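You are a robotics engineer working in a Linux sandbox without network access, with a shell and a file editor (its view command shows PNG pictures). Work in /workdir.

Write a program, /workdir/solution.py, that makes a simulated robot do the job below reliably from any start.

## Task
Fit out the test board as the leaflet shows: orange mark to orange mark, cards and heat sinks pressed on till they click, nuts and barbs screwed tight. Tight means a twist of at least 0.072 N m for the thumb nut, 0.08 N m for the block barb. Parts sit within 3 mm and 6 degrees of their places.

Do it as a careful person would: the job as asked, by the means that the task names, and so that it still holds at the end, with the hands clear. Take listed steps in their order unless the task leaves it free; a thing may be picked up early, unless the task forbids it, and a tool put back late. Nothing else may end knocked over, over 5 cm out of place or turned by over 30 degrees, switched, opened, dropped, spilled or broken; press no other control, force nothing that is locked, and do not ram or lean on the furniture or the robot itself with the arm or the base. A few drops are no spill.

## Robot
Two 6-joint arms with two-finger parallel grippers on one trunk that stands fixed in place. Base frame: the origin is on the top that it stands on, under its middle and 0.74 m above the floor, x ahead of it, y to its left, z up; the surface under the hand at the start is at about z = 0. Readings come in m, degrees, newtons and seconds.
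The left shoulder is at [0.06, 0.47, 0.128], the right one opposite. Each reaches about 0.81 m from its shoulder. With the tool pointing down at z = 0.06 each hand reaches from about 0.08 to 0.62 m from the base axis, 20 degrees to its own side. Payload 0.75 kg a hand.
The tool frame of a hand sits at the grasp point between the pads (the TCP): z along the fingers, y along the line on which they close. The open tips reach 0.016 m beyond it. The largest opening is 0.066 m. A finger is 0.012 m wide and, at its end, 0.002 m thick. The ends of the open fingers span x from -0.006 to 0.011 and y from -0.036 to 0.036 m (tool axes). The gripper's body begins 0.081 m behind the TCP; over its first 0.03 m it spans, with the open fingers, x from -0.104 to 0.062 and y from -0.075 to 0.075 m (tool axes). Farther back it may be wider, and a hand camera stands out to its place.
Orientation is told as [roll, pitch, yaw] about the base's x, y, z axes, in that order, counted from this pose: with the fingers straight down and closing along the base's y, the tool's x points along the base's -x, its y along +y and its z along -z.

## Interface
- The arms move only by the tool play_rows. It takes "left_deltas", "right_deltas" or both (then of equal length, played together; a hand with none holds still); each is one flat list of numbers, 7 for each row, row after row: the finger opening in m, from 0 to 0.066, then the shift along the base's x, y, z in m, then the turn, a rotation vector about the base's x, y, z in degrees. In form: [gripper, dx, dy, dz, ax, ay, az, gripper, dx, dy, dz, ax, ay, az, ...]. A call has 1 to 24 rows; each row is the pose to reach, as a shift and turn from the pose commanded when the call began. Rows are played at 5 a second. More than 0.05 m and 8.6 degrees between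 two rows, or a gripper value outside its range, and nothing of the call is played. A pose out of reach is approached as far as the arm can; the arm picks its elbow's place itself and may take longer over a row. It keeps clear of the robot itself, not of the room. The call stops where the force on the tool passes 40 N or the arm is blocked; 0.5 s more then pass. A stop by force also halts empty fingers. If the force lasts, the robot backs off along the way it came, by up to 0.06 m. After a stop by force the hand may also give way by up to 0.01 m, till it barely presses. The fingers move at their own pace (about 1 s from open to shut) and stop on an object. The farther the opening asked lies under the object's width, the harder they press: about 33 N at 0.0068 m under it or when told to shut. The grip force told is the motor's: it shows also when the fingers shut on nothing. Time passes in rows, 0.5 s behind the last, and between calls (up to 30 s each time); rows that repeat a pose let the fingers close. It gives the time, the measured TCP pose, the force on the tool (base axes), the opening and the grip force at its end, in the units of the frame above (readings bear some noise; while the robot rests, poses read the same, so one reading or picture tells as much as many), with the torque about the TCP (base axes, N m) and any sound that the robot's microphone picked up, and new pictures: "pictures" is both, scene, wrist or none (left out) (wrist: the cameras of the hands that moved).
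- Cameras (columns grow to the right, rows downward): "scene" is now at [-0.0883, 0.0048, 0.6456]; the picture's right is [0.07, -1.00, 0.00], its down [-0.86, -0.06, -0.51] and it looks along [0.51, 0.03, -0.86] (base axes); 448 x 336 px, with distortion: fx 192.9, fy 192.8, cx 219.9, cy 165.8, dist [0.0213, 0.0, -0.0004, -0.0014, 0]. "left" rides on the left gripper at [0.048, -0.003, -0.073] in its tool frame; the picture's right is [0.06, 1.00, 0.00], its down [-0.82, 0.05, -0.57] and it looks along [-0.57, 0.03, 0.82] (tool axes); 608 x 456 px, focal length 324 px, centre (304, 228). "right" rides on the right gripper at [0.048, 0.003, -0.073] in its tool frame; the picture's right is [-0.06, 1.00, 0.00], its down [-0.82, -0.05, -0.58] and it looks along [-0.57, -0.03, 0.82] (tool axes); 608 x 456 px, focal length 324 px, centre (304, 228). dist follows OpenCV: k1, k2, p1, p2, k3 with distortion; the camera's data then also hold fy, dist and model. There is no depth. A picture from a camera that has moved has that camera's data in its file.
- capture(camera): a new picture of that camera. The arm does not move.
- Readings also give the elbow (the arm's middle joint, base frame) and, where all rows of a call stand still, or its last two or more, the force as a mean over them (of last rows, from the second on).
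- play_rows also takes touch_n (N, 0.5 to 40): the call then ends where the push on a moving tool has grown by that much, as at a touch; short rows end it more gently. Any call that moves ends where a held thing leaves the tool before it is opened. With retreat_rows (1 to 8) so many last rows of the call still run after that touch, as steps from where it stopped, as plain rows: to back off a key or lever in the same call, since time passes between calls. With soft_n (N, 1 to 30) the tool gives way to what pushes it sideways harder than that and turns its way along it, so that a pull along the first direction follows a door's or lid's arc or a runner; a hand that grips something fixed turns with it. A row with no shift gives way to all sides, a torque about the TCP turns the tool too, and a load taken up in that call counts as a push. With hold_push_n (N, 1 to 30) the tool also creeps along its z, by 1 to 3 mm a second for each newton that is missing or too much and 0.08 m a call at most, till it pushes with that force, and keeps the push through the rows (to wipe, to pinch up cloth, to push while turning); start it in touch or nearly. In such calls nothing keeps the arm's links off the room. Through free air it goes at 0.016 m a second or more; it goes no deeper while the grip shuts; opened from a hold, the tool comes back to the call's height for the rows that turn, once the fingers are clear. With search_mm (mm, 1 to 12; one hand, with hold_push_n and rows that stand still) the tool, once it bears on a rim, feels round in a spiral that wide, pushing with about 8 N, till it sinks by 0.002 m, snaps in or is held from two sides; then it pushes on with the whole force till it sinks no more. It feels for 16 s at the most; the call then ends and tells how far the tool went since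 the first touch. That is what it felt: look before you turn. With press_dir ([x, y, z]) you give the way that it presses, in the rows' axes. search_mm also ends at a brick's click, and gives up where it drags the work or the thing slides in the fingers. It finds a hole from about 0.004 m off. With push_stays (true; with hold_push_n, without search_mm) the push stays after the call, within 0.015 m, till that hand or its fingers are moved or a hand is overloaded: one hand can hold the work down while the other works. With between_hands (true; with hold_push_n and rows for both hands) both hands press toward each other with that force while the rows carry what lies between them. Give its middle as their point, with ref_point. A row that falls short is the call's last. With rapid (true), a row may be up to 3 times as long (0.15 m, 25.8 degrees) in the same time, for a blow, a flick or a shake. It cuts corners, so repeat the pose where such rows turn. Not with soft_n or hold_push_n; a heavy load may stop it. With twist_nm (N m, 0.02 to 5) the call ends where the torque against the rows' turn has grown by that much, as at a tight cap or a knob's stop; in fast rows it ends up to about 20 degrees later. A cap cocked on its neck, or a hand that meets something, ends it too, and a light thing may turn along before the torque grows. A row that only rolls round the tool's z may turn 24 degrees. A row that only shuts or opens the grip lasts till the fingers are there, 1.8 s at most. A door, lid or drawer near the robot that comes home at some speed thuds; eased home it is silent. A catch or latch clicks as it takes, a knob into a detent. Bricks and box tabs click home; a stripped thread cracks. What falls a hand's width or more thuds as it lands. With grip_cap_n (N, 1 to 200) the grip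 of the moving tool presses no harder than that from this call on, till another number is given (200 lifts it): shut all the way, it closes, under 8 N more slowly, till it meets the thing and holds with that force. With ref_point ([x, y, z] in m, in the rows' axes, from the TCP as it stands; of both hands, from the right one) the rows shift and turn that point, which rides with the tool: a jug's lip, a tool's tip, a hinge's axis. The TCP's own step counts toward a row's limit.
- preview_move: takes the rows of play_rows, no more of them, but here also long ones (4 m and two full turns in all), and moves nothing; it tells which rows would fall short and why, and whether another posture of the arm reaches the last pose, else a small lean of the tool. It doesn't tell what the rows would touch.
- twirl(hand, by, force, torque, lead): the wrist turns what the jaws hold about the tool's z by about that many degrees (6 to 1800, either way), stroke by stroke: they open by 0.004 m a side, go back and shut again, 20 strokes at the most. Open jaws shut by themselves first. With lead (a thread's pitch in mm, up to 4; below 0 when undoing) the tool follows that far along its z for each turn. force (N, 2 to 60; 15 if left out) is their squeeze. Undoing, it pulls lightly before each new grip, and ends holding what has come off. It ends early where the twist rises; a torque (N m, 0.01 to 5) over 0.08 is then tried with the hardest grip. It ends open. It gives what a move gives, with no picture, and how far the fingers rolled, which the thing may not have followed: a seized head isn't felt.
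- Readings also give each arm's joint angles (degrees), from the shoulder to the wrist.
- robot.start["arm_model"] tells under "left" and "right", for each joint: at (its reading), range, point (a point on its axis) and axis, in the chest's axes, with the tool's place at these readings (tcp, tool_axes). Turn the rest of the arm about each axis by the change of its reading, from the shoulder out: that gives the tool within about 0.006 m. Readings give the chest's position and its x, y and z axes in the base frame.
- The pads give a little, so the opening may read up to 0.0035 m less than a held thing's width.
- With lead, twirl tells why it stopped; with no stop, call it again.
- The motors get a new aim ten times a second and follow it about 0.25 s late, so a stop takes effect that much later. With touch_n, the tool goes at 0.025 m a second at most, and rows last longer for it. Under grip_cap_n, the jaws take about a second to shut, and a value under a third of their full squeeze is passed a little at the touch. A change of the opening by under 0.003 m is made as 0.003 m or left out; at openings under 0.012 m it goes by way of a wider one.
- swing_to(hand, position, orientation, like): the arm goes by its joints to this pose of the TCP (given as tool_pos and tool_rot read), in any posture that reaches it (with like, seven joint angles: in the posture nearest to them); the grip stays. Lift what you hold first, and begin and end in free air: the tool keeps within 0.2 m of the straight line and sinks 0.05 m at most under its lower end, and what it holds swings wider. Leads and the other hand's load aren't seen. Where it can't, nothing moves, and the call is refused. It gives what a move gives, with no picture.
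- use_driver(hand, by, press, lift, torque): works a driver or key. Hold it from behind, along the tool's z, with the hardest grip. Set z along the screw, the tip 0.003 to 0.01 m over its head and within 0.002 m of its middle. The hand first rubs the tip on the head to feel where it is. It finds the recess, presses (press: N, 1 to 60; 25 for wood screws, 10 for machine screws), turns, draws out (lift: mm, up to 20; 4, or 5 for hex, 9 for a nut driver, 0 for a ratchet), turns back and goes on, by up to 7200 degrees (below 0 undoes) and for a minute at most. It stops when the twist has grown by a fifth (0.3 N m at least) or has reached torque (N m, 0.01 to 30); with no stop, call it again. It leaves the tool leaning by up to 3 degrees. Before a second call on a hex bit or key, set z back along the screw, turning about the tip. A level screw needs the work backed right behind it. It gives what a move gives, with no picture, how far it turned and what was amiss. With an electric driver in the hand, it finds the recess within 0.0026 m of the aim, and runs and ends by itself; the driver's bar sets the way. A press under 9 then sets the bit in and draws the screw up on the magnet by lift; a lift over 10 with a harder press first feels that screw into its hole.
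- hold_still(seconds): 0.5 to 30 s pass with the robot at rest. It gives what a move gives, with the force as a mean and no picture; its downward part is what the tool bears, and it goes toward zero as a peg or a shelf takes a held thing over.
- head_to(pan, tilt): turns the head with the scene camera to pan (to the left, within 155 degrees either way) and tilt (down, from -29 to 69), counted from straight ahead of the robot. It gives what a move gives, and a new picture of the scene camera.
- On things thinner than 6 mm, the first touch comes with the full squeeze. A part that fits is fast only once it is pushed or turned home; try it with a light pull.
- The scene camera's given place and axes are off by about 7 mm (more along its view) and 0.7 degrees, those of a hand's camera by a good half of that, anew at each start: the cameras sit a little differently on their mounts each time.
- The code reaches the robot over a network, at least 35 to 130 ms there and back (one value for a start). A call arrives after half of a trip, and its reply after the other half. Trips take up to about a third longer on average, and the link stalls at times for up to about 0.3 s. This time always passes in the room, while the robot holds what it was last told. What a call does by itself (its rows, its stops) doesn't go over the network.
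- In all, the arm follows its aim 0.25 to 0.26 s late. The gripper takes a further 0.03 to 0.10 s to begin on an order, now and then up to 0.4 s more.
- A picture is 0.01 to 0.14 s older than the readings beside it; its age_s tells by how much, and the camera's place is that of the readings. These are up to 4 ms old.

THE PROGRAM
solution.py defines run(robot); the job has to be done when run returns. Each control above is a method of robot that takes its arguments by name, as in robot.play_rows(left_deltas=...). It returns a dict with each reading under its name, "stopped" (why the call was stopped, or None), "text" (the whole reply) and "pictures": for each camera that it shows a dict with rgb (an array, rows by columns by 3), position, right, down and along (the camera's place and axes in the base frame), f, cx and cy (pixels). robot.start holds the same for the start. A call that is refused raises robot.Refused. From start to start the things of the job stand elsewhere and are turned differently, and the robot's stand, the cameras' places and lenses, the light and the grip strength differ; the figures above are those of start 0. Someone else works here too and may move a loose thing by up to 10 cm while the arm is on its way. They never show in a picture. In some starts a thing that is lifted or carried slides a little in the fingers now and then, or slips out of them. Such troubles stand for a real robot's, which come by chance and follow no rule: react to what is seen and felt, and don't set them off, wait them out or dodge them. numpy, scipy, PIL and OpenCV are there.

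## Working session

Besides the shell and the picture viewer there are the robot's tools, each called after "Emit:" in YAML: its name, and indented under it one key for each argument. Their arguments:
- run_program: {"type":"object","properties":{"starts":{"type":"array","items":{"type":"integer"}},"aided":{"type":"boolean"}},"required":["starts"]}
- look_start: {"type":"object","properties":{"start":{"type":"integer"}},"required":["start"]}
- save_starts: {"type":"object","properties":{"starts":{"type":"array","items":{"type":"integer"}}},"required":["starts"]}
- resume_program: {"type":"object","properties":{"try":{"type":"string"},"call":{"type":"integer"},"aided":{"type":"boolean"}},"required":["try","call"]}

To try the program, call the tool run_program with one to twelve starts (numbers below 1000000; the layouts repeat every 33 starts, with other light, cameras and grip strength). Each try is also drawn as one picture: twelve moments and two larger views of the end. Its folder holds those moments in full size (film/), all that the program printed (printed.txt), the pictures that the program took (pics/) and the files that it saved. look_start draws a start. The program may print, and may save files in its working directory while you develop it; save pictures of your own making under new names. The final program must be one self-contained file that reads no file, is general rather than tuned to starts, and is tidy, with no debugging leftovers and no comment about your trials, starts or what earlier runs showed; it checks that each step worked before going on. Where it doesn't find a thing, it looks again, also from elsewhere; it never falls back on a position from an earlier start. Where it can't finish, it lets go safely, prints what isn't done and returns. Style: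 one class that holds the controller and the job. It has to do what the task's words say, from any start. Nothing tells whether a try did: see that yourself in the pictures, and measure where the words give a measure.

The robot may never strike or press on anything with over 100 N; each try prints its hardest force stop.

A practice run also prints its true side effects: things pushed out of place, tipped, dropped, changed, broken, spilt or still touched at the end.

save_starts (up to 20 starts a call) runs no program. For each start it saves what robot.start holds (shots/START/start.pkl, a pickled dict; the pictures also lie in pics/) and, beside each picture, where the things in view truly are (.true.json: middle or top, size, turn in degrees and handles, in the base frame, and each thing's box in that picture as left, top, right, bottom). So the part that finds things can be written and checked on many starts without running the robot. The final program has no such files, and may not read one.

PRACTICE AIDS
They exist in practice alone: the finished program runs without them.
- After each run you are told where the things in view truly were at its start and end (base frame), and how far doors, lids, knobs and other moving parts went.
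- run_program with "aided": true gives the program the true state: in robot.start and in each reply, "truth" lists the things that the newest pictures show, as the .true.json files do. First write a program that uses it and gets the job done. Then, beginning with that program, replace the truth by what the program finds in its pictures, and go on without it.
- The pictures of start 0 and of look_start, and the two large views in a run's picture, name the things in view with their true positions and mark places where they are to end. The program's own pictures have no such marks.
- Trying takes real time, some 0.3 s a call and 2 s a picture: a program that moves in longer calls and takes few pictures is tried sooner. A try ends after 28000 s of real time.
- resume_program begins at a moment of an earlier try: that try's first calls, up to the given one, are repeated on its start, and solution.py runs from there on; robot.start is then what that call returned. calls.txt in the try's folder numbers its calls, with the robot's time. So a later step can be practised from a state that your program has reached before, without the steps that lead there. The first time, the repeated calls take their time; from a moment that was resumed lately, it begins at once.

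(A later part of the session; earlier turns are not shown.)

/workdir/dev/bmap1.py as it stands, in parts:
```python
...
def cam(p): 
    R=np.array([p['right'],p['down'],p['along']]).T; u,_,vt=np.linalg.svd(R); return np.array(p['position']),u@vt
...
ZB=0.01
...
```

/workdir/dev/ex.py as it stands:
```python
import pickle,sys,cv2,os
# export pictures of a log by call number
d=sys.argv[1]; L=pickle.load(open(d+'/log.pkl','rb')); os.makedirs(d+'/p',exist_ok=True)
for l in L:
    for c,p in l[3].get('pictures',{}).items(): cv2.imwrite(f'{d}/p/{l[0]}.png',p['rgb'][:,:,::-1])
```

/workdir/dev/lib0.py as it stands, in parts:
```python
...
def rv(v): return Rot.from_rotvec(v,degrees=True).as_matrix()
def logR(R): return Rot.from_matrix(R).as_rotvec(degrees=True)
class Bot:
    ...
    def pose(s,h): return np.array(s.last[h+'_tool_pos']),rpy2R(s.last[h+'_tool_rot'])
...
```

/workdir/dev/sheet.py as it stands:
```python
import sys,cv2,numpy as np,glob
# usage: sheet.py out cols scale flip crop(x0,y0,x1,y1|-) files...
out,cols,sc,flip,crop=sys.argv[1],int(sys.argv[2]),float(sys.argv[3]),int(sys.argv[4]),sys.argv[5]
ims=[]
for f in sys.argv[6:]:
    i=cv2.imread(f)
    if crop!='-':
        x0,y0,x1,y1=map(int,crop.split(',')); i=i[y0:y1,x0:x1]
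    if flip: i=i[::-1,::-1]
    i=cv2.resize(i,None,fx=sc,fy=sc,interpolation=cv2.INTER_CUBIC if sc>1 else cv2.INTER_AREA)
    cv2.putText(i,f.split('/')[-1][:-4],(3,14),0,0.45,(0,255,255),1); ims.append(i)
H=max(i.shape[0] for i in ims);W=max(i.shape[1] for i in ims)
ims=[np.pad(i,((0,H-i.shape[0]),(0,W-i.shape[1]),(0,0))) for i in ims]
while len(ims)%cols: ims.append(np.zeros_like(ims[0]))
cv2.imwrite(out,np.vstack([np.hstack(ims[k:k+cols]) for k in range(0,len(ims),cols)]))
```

View /workdir/v/a.png

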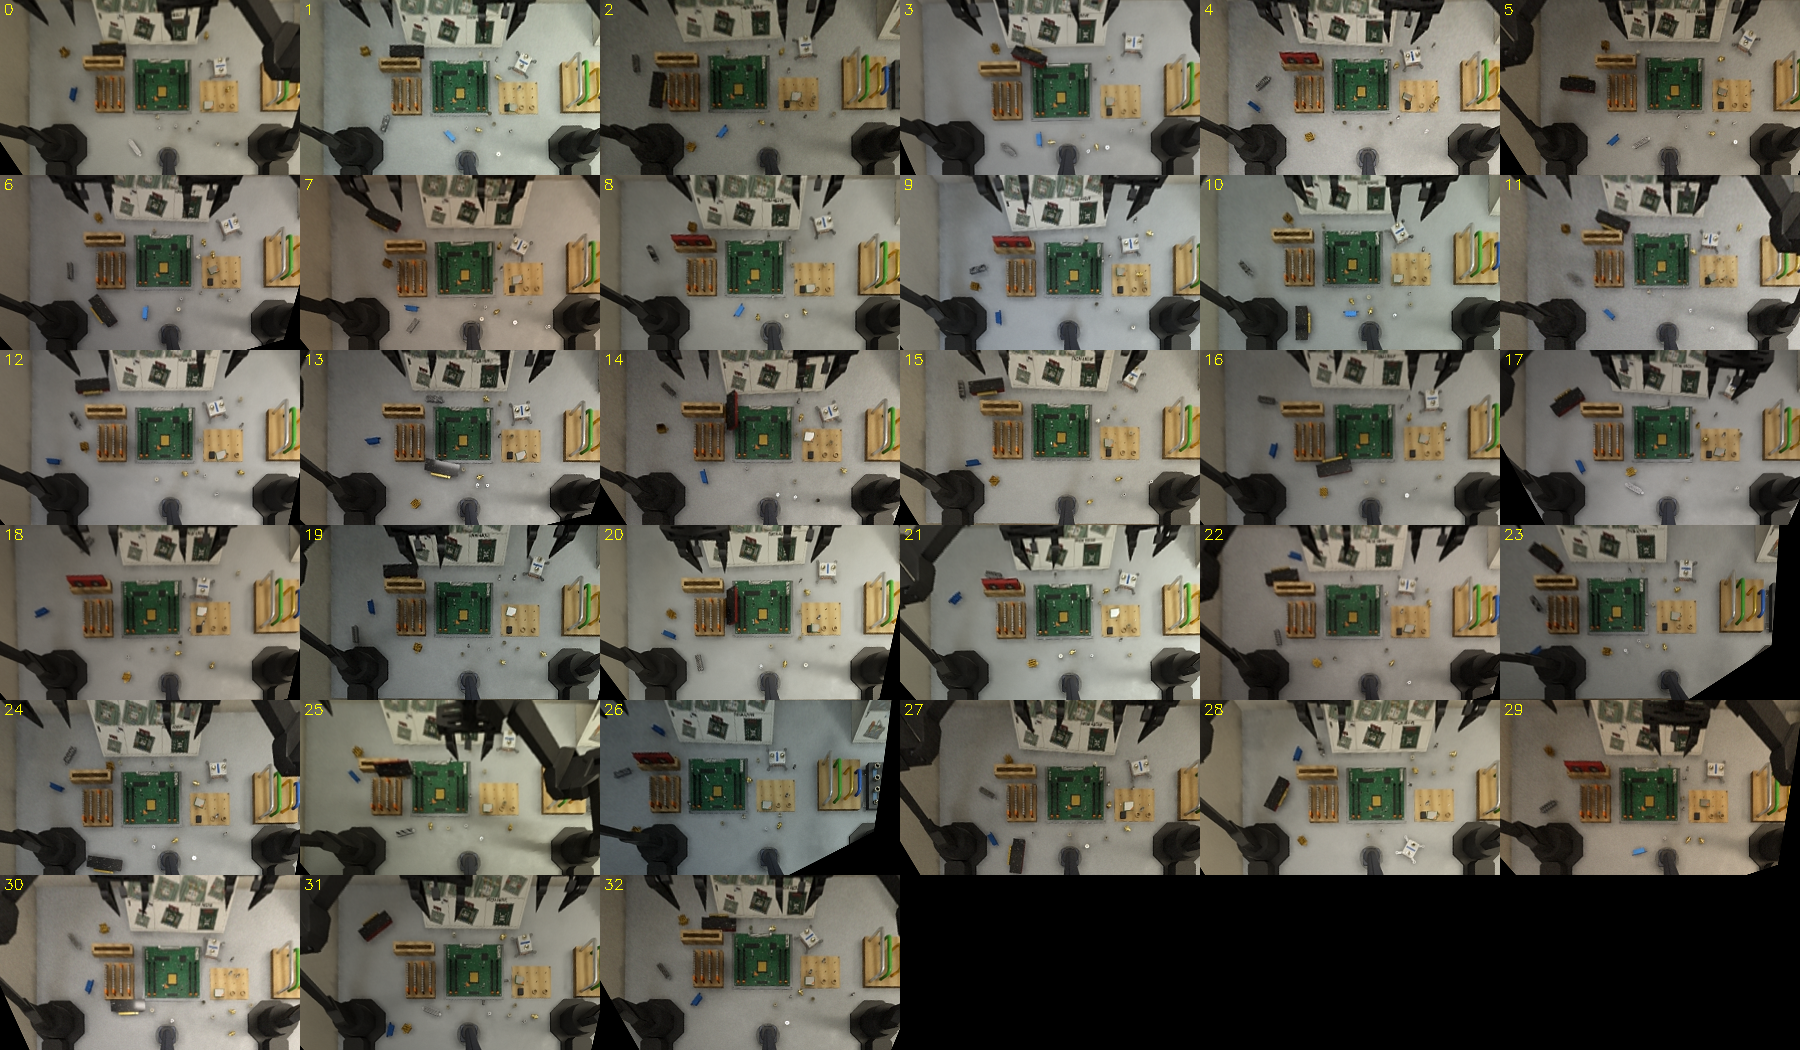

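```bash
cd /workdir
python3 dev/ex.py runs/009_start20; P=runs/009_start20/p; python3 dev/sheet.py v/a.png 3 1 0 - $P/{3,5,9,147,149,153}.png
```

```text
[ WARN:0@0.023] global loadsave.cpp:275 findDecoder imread_('runs/009_start20/p/147.png'): can't open/read file: check file path/integrity
Traceback (most recent call last):
  File "/workdir/dev/sheet.py", line 10, in <module>
    i=cv2.resize(i,None,fx=sc,fy=sc,interpolation=cv2.INTER_CUBIC if sc>1 else cv2.INTER_AREA)
cv2.error: OpenCV(4.12.0) /io/opencv/modules/imgproc/src/resize.cpp:4208: error: (-215:Assertion failed) !ssize.empty() in function 'resize'
```

View /workdir/v/a.png

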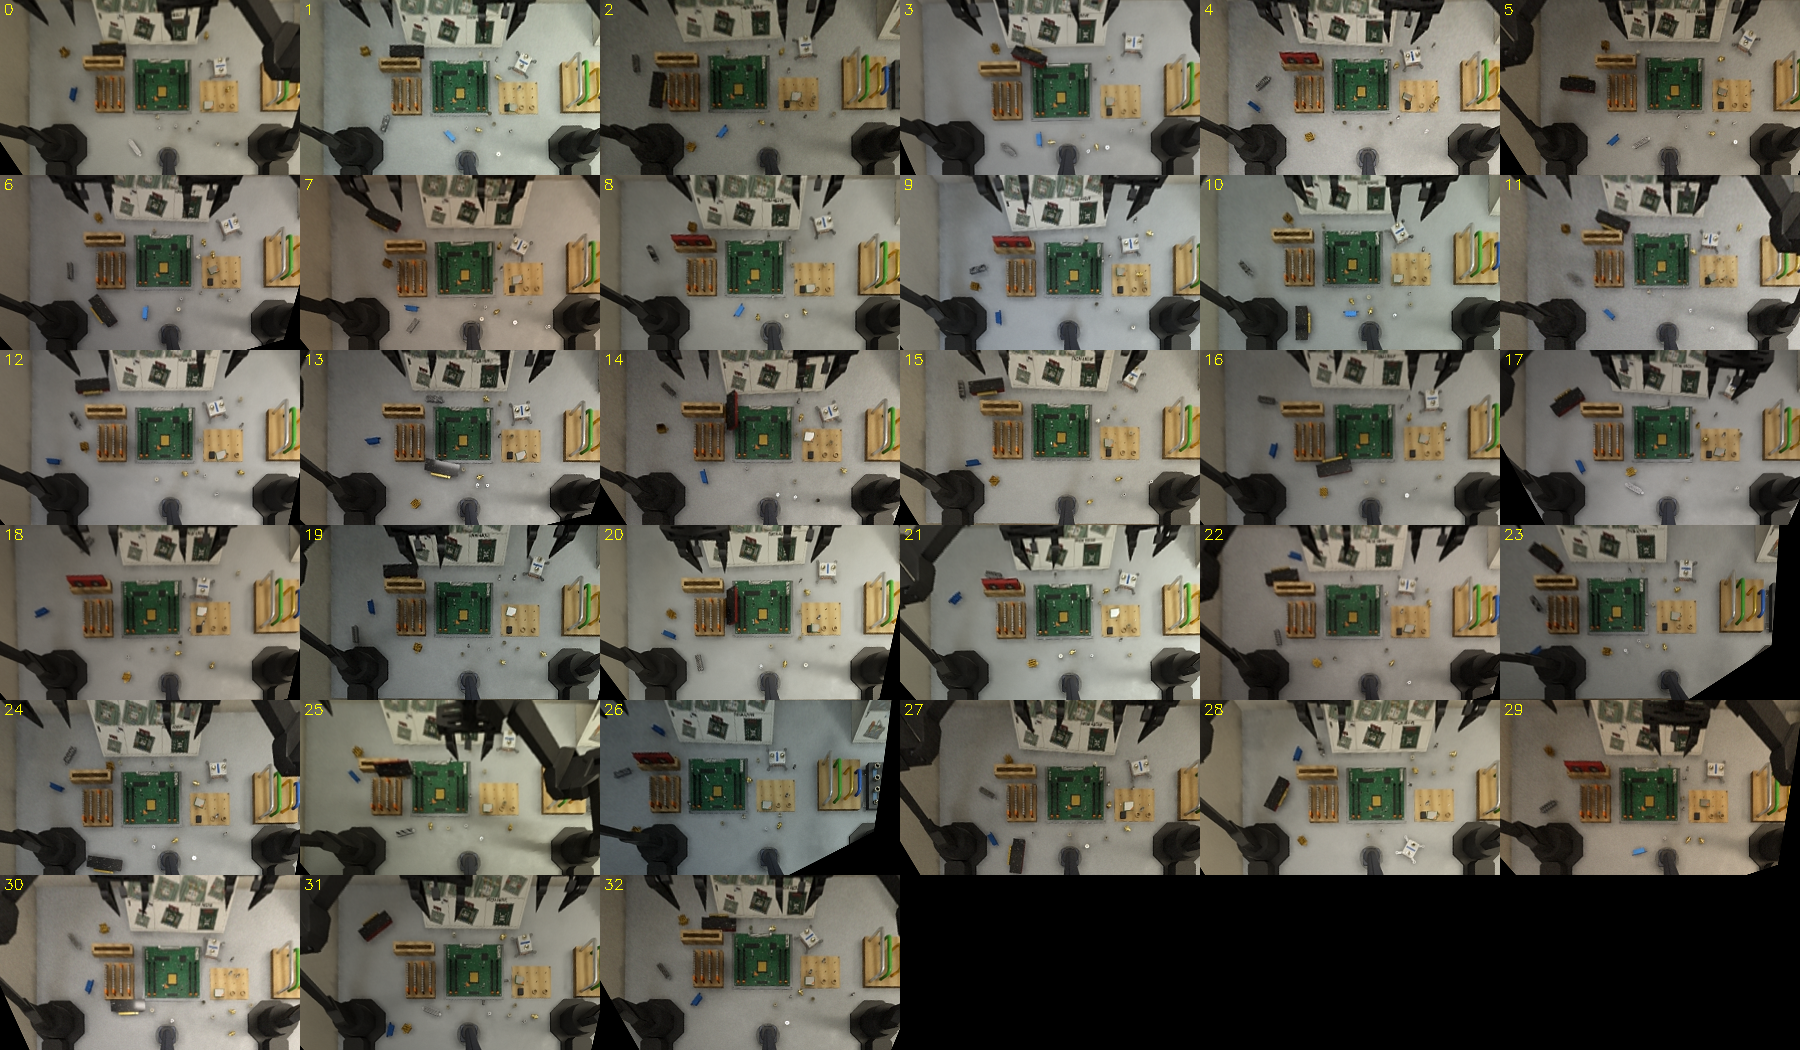

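```bash
cd /workdir; sed -i 's/^ims=\[\]/import os\nif os.path.exists(out): os.remove(out)\nims=[]/' dev/sheet.py; P=runs/009_start20/p; python3 dev/sheet.py v/a.png 3 0.9 0 - $P/{3,7,9}.png
```

```text
(no output)
```

View /workdir/v/a.png

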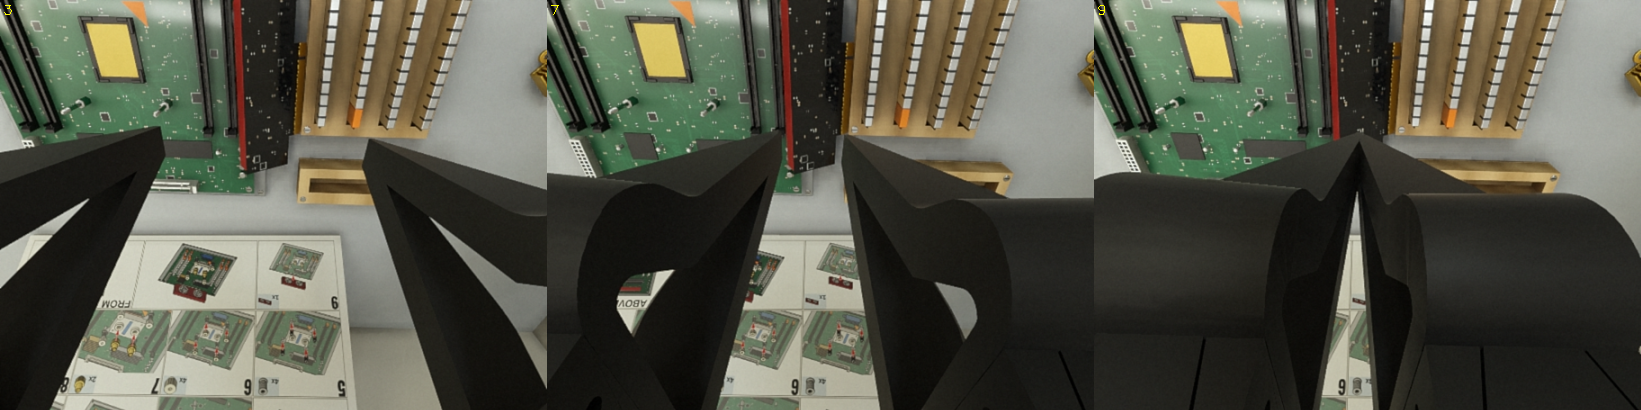

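```bash
cd /workdir/dev; cat > cal2.py <<'EOF'
from bmap1 import *
from scipy.optimize import least_squares
np.set_printoptions(precision=2,suppress=True,linewidth=170)
F,Lm,cnt,err=pickle.load(open('F3.pkl','rb'))
# board frame
S=0.986; B=rv([0,0,1.33]); O=np.array([0.30347,0.02692,ZB])
L=(np.c_[Lm,np.full(len(Lm),ZB)]-O)@B*S
run=0; mount={'left':(np.array([47.8,-2.67,-72.27])/1000,rv([-28.07,-26.44,83.57])),'right':(np.array([47.8,3.05,-73.5])/1000,rv([-26.87,-28.5,90.16]))}
for i,f in enumerate(F):
    if i and f['n']<F[i-1]['n']: run+=1
    f['run']=run; c,R=f['pose']; f['bpose']=((c-O)@B*S,B.T@R)
    h=f['h']; c,Rc=cam(f['pic']); R=Rc@mount[h][1].T; p=c-R@mount[h][0]; f['q']=ik(h,p,R)
F=[f for f in F if f['q'] is not None]
pickle.dump((F,L[:,:2],cnt,err),open('F4.pkl','wb'))
def grav(h,q):
    p,R,J,P=fk(h,q,True); X=J[3:].T; out=np.zeros(6)
    for k,c,m in [(1,(P[1]+P[2])/2,0.8),(2,P[2]*0.55+P[3]*0.45,0.75),(4,P[3]+R[:,2]*0.07,0.75)]:
        for j in range(k+1): out[j]+=np.cross(c-P[j],[0,0,-9.81*m])@X[j]
    return out
prev={}
for f in F:
    k=(f['h'],f['run']); f['g']=grav(f['h'],f['q']); f['dir']=np.clip((f['q']-prev[k])/0.02,-1,1) if k in prev else np.zeros(6); prev[k]=f['q']
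def fk2(h,q,e):
    A=rv(np.degrees([e[3],e[4],0]))@Rz(q[0]); Bm=A@Ry(q[1]); E=sh(h)+e[:3]+Bm@(UP*(1+e[5])); C=Bm@Ry(q[2]); W=E+C[:,2]*FORE*(1+e[6]); R=C@Rz(q[3])@Ry(q[4])@Rz(q[5]); return W+R[:,2]*HAND,R
def model(x,f,u):
    h=f['h']; a=x[4+(0 if h=='left' else 31):][:31]*u
    p,R=fk2(h,f['q']+a[:6]+a[6:12]*f['g']+a[12:18]*f['dir'],a[24:]); c=p+R@(mount[h][0]+a[18:21]*0.3); Rc=R@rv(np.degrees(a[21:24]))@mount[h][1]
    Bm=Rz(x[3]); return np.r_[(np.array([0.304,0.028,0.014])+x[:3]+Bm@f['bpose'][0]-c)*1000,logR(Bm@f['bpose'][1]@Rc.T)]
for run in (0,1):
    G=[f for f in F if f['run']==run]
    for name,extra in [('plain',[]),('base xyz',[24,25,26]),('links',[29,30]),('tilt',[27,28]),('flex',range(6,12)),('lash',range(12,18)),('all',list(range(6,18))+list(range(24,31)))]:
        u=np.zeros(31); u[:6]=1;u[18:24]=1;u[list(extra)]=1
        r=least_squares(lambda x:np.r_[np.concatenate([model(x,f,u)*[1,1,1,5,5,5] for f in G]),x*20],np.zeros(66),method='lm')
        E=np.array([model(r.x,f,u) for f in G]); print(run,name,'rms',E.std(0),'board',r.x[:3]*1000,np.degrees(r.x[3]).round(2),np.array([r.x[4:35][list(extra)],r.x[35:][list(extra)]]).ravel()*1000 if name!='all' else '')
EOF
time python3 cal2.py
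```

```text
0 plain rms [0.34 0.26 0.39 0.06 0.03 0.04] board [ 1.23 -2.67  1.62] -0.05 []
0 base xyz rms [0.22 0.16 0.3  0.04 0.03 0.04] board [ 0.28 -1.41  0.05] 0.12 [-1.7   2.46  0.76  1.42 -1.05 -0.8 ]
0 links rms [0.27 0.22 0.33 0.04 0.03 0.04] board [ 0.05 -3.    0.64] -0.07 [-1.94 -3.12 -3.49 -3.24]
0 tilt rms [0.27 0.25 0.23 0.04 0.03 0.03] board [ 1.92 -2.72  1.15] -0.04 [-0.4   3.94  3.27  3.37]
0 flex rms [0.35 0.26 0.32 0.05 0.04 0.04] board [ 0.97 -2.62  1.78] -0.05 [ 0.    0.4  -1.73  2.77 -0.59  0.    0.    0.33 -0.91  0.64 -0.97  0.  ]
0 lash rms [0.31 0.25 0.37 0.05 0.04 0.04] board [ 1.03 -2.64  1.63] -0.05 [ 0.14 -0.24 -0.8  -0.19 -0.33 -0.15  0.16 -0.13 -0.46 -0.19 -0.03 -0.18]
0 all rms [0.17 0.16 0.14 0.03 0.02 0.03] board [ 0.78 -1.39  0.  ] 0.13 
1 plain rms [0.34 0.46 0.38 0.04 0.09 0.05] board [-5.61 -4.29 -0.99] 0.25 []
1 base xyz rms [0.28 0.44 0.32 0.05 0.08 0.05] board [-3.23 -4.03 -0.1 ] -0.28 [ 5.7   0.76  0.08 -2.47  3.27  0.02]
1 links rms [0.3  0.44 0.33 0.04 0.08 0.05] board [-4.76 -5.11 -0.75] 0.18 [ 3.51  4.94 -0.85  0.46]
1 tilt rms [0.33 0.45 0.39 0.04 0.05 0.05] board [-5.48 -4.26 -0.77] 0.27 [ 2.66  1.02 -8.32  5.35]
1 flex rms [0.34 0.47 0.33 0.04 0.07 0.06] board [-5.4  -4.36 -1.45] 0.24 [ 0.   -0.43 -3.47  1.91  1.16  0.    0.   -0.3  -0.89  9.17  3.94  0.  ]
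1 lash rms [0.29 0.47 0.37 0.04 0.07 0.05] board [-5.42 -4.39 -1.07] 0.24 [-0.38  0.16  0.63 -0.25  0.05 -0.32 -0.28 -0.25 -0.25 -0.94 -0.07  0.07]
1 all rms [0.28 0.43 0.28 0.04 0.04 0.05] board [-2.96 -4.19 -0.02] -0.27 
real	0m29.122s
user	0m29.095s
sys	0m0.187s
```

```bash
cd /workdir/dev; python3 - <<'EOF'
from bmap1 import *
np.set_printoptions(precision=2,suppress=True,linewidth=170)
for h in ('left','right'):
  ms=[]
  for n in range(35):
    s=pickle.load(open(f'../shots/{n}/start.pkl','rb')); m=s['arm_model'][h]; A=np.array(s['chest axes']).T
    p=np.array(s[h+'_tool_pos']); R=A@np.array(m['tool_axes']).T; c,Rc=cam(s['pictures'][h]); ms.append(np.r_[R.T@(c-p)*1000,logR(R.T@Rc),np.array(s['chest position'])*1000,logR(A),p*1000])
  print(np.mean(ms,0),'\n',np.std(ms,0),'\n',np.min(ms,0)[-3:],np.max(ms,0)[-3:])
F,L,cnt,err=pickle.load(open('F4.pkl','rb')); print(len(L),np.percentile(cnt,[10,30,50,90]),np.percentile(err,[10,50,90]),L.min(0),L.max(0))
import cv2
M=np.zeros((1000,1000,3),np.uint8)
for p,c,e in zip(L,cnt,err): cv2.circle(M,(int(500-p[1]*3800),int(620-p[0]*3800)),3,(0,255,0) if (c>=20 and e<0.3) else (0,0,255),-1)
print(((cnt>=20)&(err<0.3)).sum())
EOF
```

```text
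[ 47.7   -2.85 -72.12 -28.07 -26.43  83.64  -0.02  -0.03 128.     0.     0.     0.01 327.58 198.21 261.46] 
 [ 0.36  0.41  0.38  0.06  0.04  0.06  0.09  0.1   0.11  0.    0.    0.01 28.74 88.28 32.91] 
 [270.5  74.3 230. ] [393.  453.1 362.6]
[  47.71    2.85  -73.63  -26.86  -28.51   90.21   -0.02   -0.03  128.      0.      0.      0.01  333.83 -132.71  236.33] 
 [  0.34   0.38   0.18   0.06   0.04   0.06   0.09   0.1    0.11   0.     0.     0.01  27.67 101.38  15.97] 
 [ 274.1 -470.7  203.5] [395.7  -1.5 270.3]
325 [27.4 51.  64.  93. ] [0.11 0.18 0.28] [-0.08 -0.12] [0.14 0.11]
296
```

```bash
cd /workdir; ls; ls dev; cat dev/kin.py; cat dev/lib0.py
```

```text
dev
pics
runs
shots
solution.py
start0
v
F.pkl
F2.pkl
F3.pkl
F4.pkl
__pycache__
bmap1.py
bmap2.py
bmap3.py
bmap4.py
bmap5.py
cal1.py
cal2.py
ex.py
kin.py
lib0.py
sheet.py
import numpy as np
from scipy.spatial.transform import Rotation as Rot
IDX=[0,1,3,4,5,6]
def Ry(t): c,s=np.cos(t),np.sin(t); return np.array([[c,0,s],[0,1,0],[-s,0,c]])
def Rz(t): c,s=np.cos(t),np.sin(t); return np.array([[c,-s,0],[s,c,0],[0,0,1]])
def Rx(t): c,s=np.cos(t),np.sin(t); return np.array([[1,0,0],[0,c,-s],[0,s,c]])
UP=np.array([0.05955,0,0.3]); FORE=0.3; HAND=0.1997
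RNG=np.radians([[-175,175],[-104,70],[2,178],[-175,175],[-105,126],[-175,175]])
def sh(h): return np.array([0.0599,0.47 if h=='left' else -0.47,0.128])
def theta(h,q7):
    s=-1 if h=='left' else 1
    return np.radians(q7)[IDX]*[s,1,1,s,1,s]
def fk(h,q,jac=False):
    S=sh(h); A=Rz(q[0]); B=A@Ry(q[1]); E=S+B@UP; C=B@Ry(q[2]); W=E+C[:,2]*FORE; D=C@Rz(q[3]); F=D@Ry(q[4]); R=F@Rz(q[5]); p=W+R[:,2]*HAND
    if not jac: return p,R
    X=np.array([[0,0,1],A[:,1],A[:,1],C[:,2],D[:,1],R[:,2]]); P=np.array([S,S,E,W,W,W])
    return p,R,np.vstack([np.cross(X,p-P).T,X.T]),P
def ik(h,p,R,flip=False):
    d=p-R[:,2]*HAND-sh(h); a=np.arctan2(d[1],d[0]); r=np.hypot(d[0],d[1]); L=np.linalg.norm(UP); o=np.arctan2(UP[0],UP[2]); D=np.linalg.norm(d)
    c=(D*D-L*L-FORE**2)/(2*L*FORE)
    if abs(c)>1: return None
    e=np.arccos(c); b=np.arctan2(r,d[2])-np.arctan2(FORE*np.sin(e),L+FORE*np.cos(e))-o; e+=o
    M=(Rz(a)@Ry(b+e)).T@R; g=-1 if flip else 1
    return np.array([a,b,e,np.arctan2(g*M[1,2],g*M[0,2]),g*np.arccos(np.clip(M[2,2],-1,1)),np.arctan2(g*M[2,1],-g*M[2,0])])
def ok(q): return q is not None and (q>RNG[:,0]).all() and (q<RNG[:,1]).all()
def coords(q):
    L=np.linalg.norm(UP); o=np.arctan2(UP[0],UP[2])
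    return np.array([q[0],L*np.sin(q[1]+o)+FORE*np.sin(q[1]+q[2]),L*np.cos(q[1]+o)+FORE*np.cos(q[1]+q[2]),q[3],q[1]+q[2]+q[4],q[5]])
def uncoords(c):
    L=np.linalg.norm(UP); o=np.arctan2(UP[0],UP[2])
    e=np.arccos(np.clip((c[1]**2+c[2]**2-L*L-FORE**2)/(2*L*FORE),-1,1)); b=np.arctan2(c[1],c[2])-np.arctan2(FORE*np.sin(e),L+FORE*np.cos(e))-o; e+=o
    return np.array([c[0],b,e,c[3],c[4]-b-e,c[5]])
def good(h,q):
    if not ok(q): return False
    w=np.degrees(q[0])*(-1 if h=='left' else 1)
    return -62<w<75.5 and q[2]>np.radians(20) and abs(q[5])<np.radians(170)
import numpy as np, time, json, pickle
from kin import *
from scipy.spatial.transform import Rotation as Rot
R0=np.diag([-1.,1,-1])
def rpy2R(rpy): return Rot.from_euler('xyz',rpy,degrees=True).as_matrix()@R0
def R2rpy(R): return Rot.from_matrix(R@R0.T).as_euler('xyz',degrees=True)
def rv(v): return Rot.from_rotvec(v,degrees=True).as_matrix()
def logR(R): return Rot.from_matrix(R).as_rotvec(degrees=True)
class Bot:
    def __init__(s,robot):
        s.r=robot; s.last=robot.start; s.grip={h:robot.start[h+'_grip_width'] for h in('left','right')}
        s.cmd={h:s.pose(h) for h in ('left','right')}; s.n=0; s.log=[]
    def pose(s,h): return np.array(s.last[h+'_tool_pos']),rpy2R(s.last[h+'_tool_rot'])
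    def call(s,name,**k):
        t=time.time(); r=getattr(s.r,name)(**k); s.n+=1
        if 'left_tool_pos' in r: s.last=r
        s.log.append((s.n,name,k,{a:b for a,b in r.items()},dict(s.cmd),time.time()-t))
        return r
    def show(s,h,tag=''):
        r=s.last; p,R=s.pose(h)
        print(s.n,tag,'t',r['t'],h,r[h+'_tool_pos'],r[h+'_tool_rot'],'err',np.round((p-s.cmd[h][0])*1000,1),'F',r[h+'_force'],'T',r[h+'_ft_torque'],'w',r[h+'_grip_width'],r[h+'_gripper_force'],'q',r[h+'_joint angles'],r['stopped'],'%.2fs'%s.log[-1][-1])
    def move(s,h,p,R=None,grip=None,step=0.045,hold=0,**k):
        p=np.array(p,float)
        if R is None: R=s.cmd[h][1]
        elif np.shape(R)==(3,): R=rpy2R(R)
        if grip is not None: s.grip[h]=grip
        if not ok(ik(h,p,R)): print('UNREACHABLE',h,p,R2rpy(R)); return None
        while True:
            p0,Rc=s.cmd[h]; d=p-p0; w=logR(R@Rc.T)
            n=max(1,int(np.ceil(max(np.linalg.norm(d)/step,np.linalg.norm(w)/8))))
            m=min(n,24-hold); rows=[]
            for i in list(range(1,m+1))+[m]*hold: rows+=[s.grip[h],*(d*i/n),*(w*i/n)]
            k.setdefault('pictures','none')
            r=s.call('play_rows',**{h+'_deltas':[float(x) for x in rows]},**k)
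            if r['stopped']:
                s.cmd[h]=s.pose(h); print('STOP',r['stopped']); return r
            s.cmd[h]=(p0+d*m/n,rv(w*m/n)@Rc)
            if m==n: return r
    def swing(s,h,p,R,**k):
        if np.shape(R)==(3,): R=rpy2R(R)
        r=s.call('swing_to',hand=h,position=[float(x) for x in p],orientation=[float(x) for x in R2rpy(R)],**k)
        s.cmd[h]=(np.array(p,float),R); return r
    def pic(s,h):
        r=s.call('capture',camera=h); return r['pictures'][h]
    def save(s): pickle.dump(s.log,open('log.pkl','wb'))
def glide(s,h,p,R,grip=None,step=0.045,ang=8,**k):
    if np.shape(R)==(3,): R=rpy2R(R)
    q1=ik(h,np.array(p,float),R)
    if not good(h,q1): print('UNREACHABLE',h,p,R2rpy(R)); return None
    if grip is not None: s.grip[h]=grip
    c0=coords(ik(h,*s.cmd[h])); c1=coords(q1); n=1
    while True:
        P=[fk(h,uncoords(c0+(c1-c0)*i/n)) for i in range(n+1)]
        m=max(max(np.linalg.norm(a[0]-b[0])/step,np.linalg.norm(logR(a[1]@b[1].T))/ang) for a,b in zip(P,P[1:]))
        if m<=1: break
        n=max(n+1,int(n*m))
    P=P[1:]
    while P:
        p0,Rc=s.cmd[h]; rows=[]; ch=P[:20]; P=P[20:]
        for a,b in ch: rows+=[s.grip[h],*(a-p0),*logR(b@Rc.T)]
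        k.setdefault('pictures','none')
        r=s.call('play_rows',**{h+'_deltas':[float(x) for x in rows]},**k)
        if r['stopped'] or 'out of reach' in r['text']:
            s.cmd[h]=s.pose(h); print('STOP',r['stopped'],[l for l in r['text'].split('\n') if 'reach' in l]); return r
        s.cmd[h]=ch[-1]
    return r
Bot.glide=glide
```

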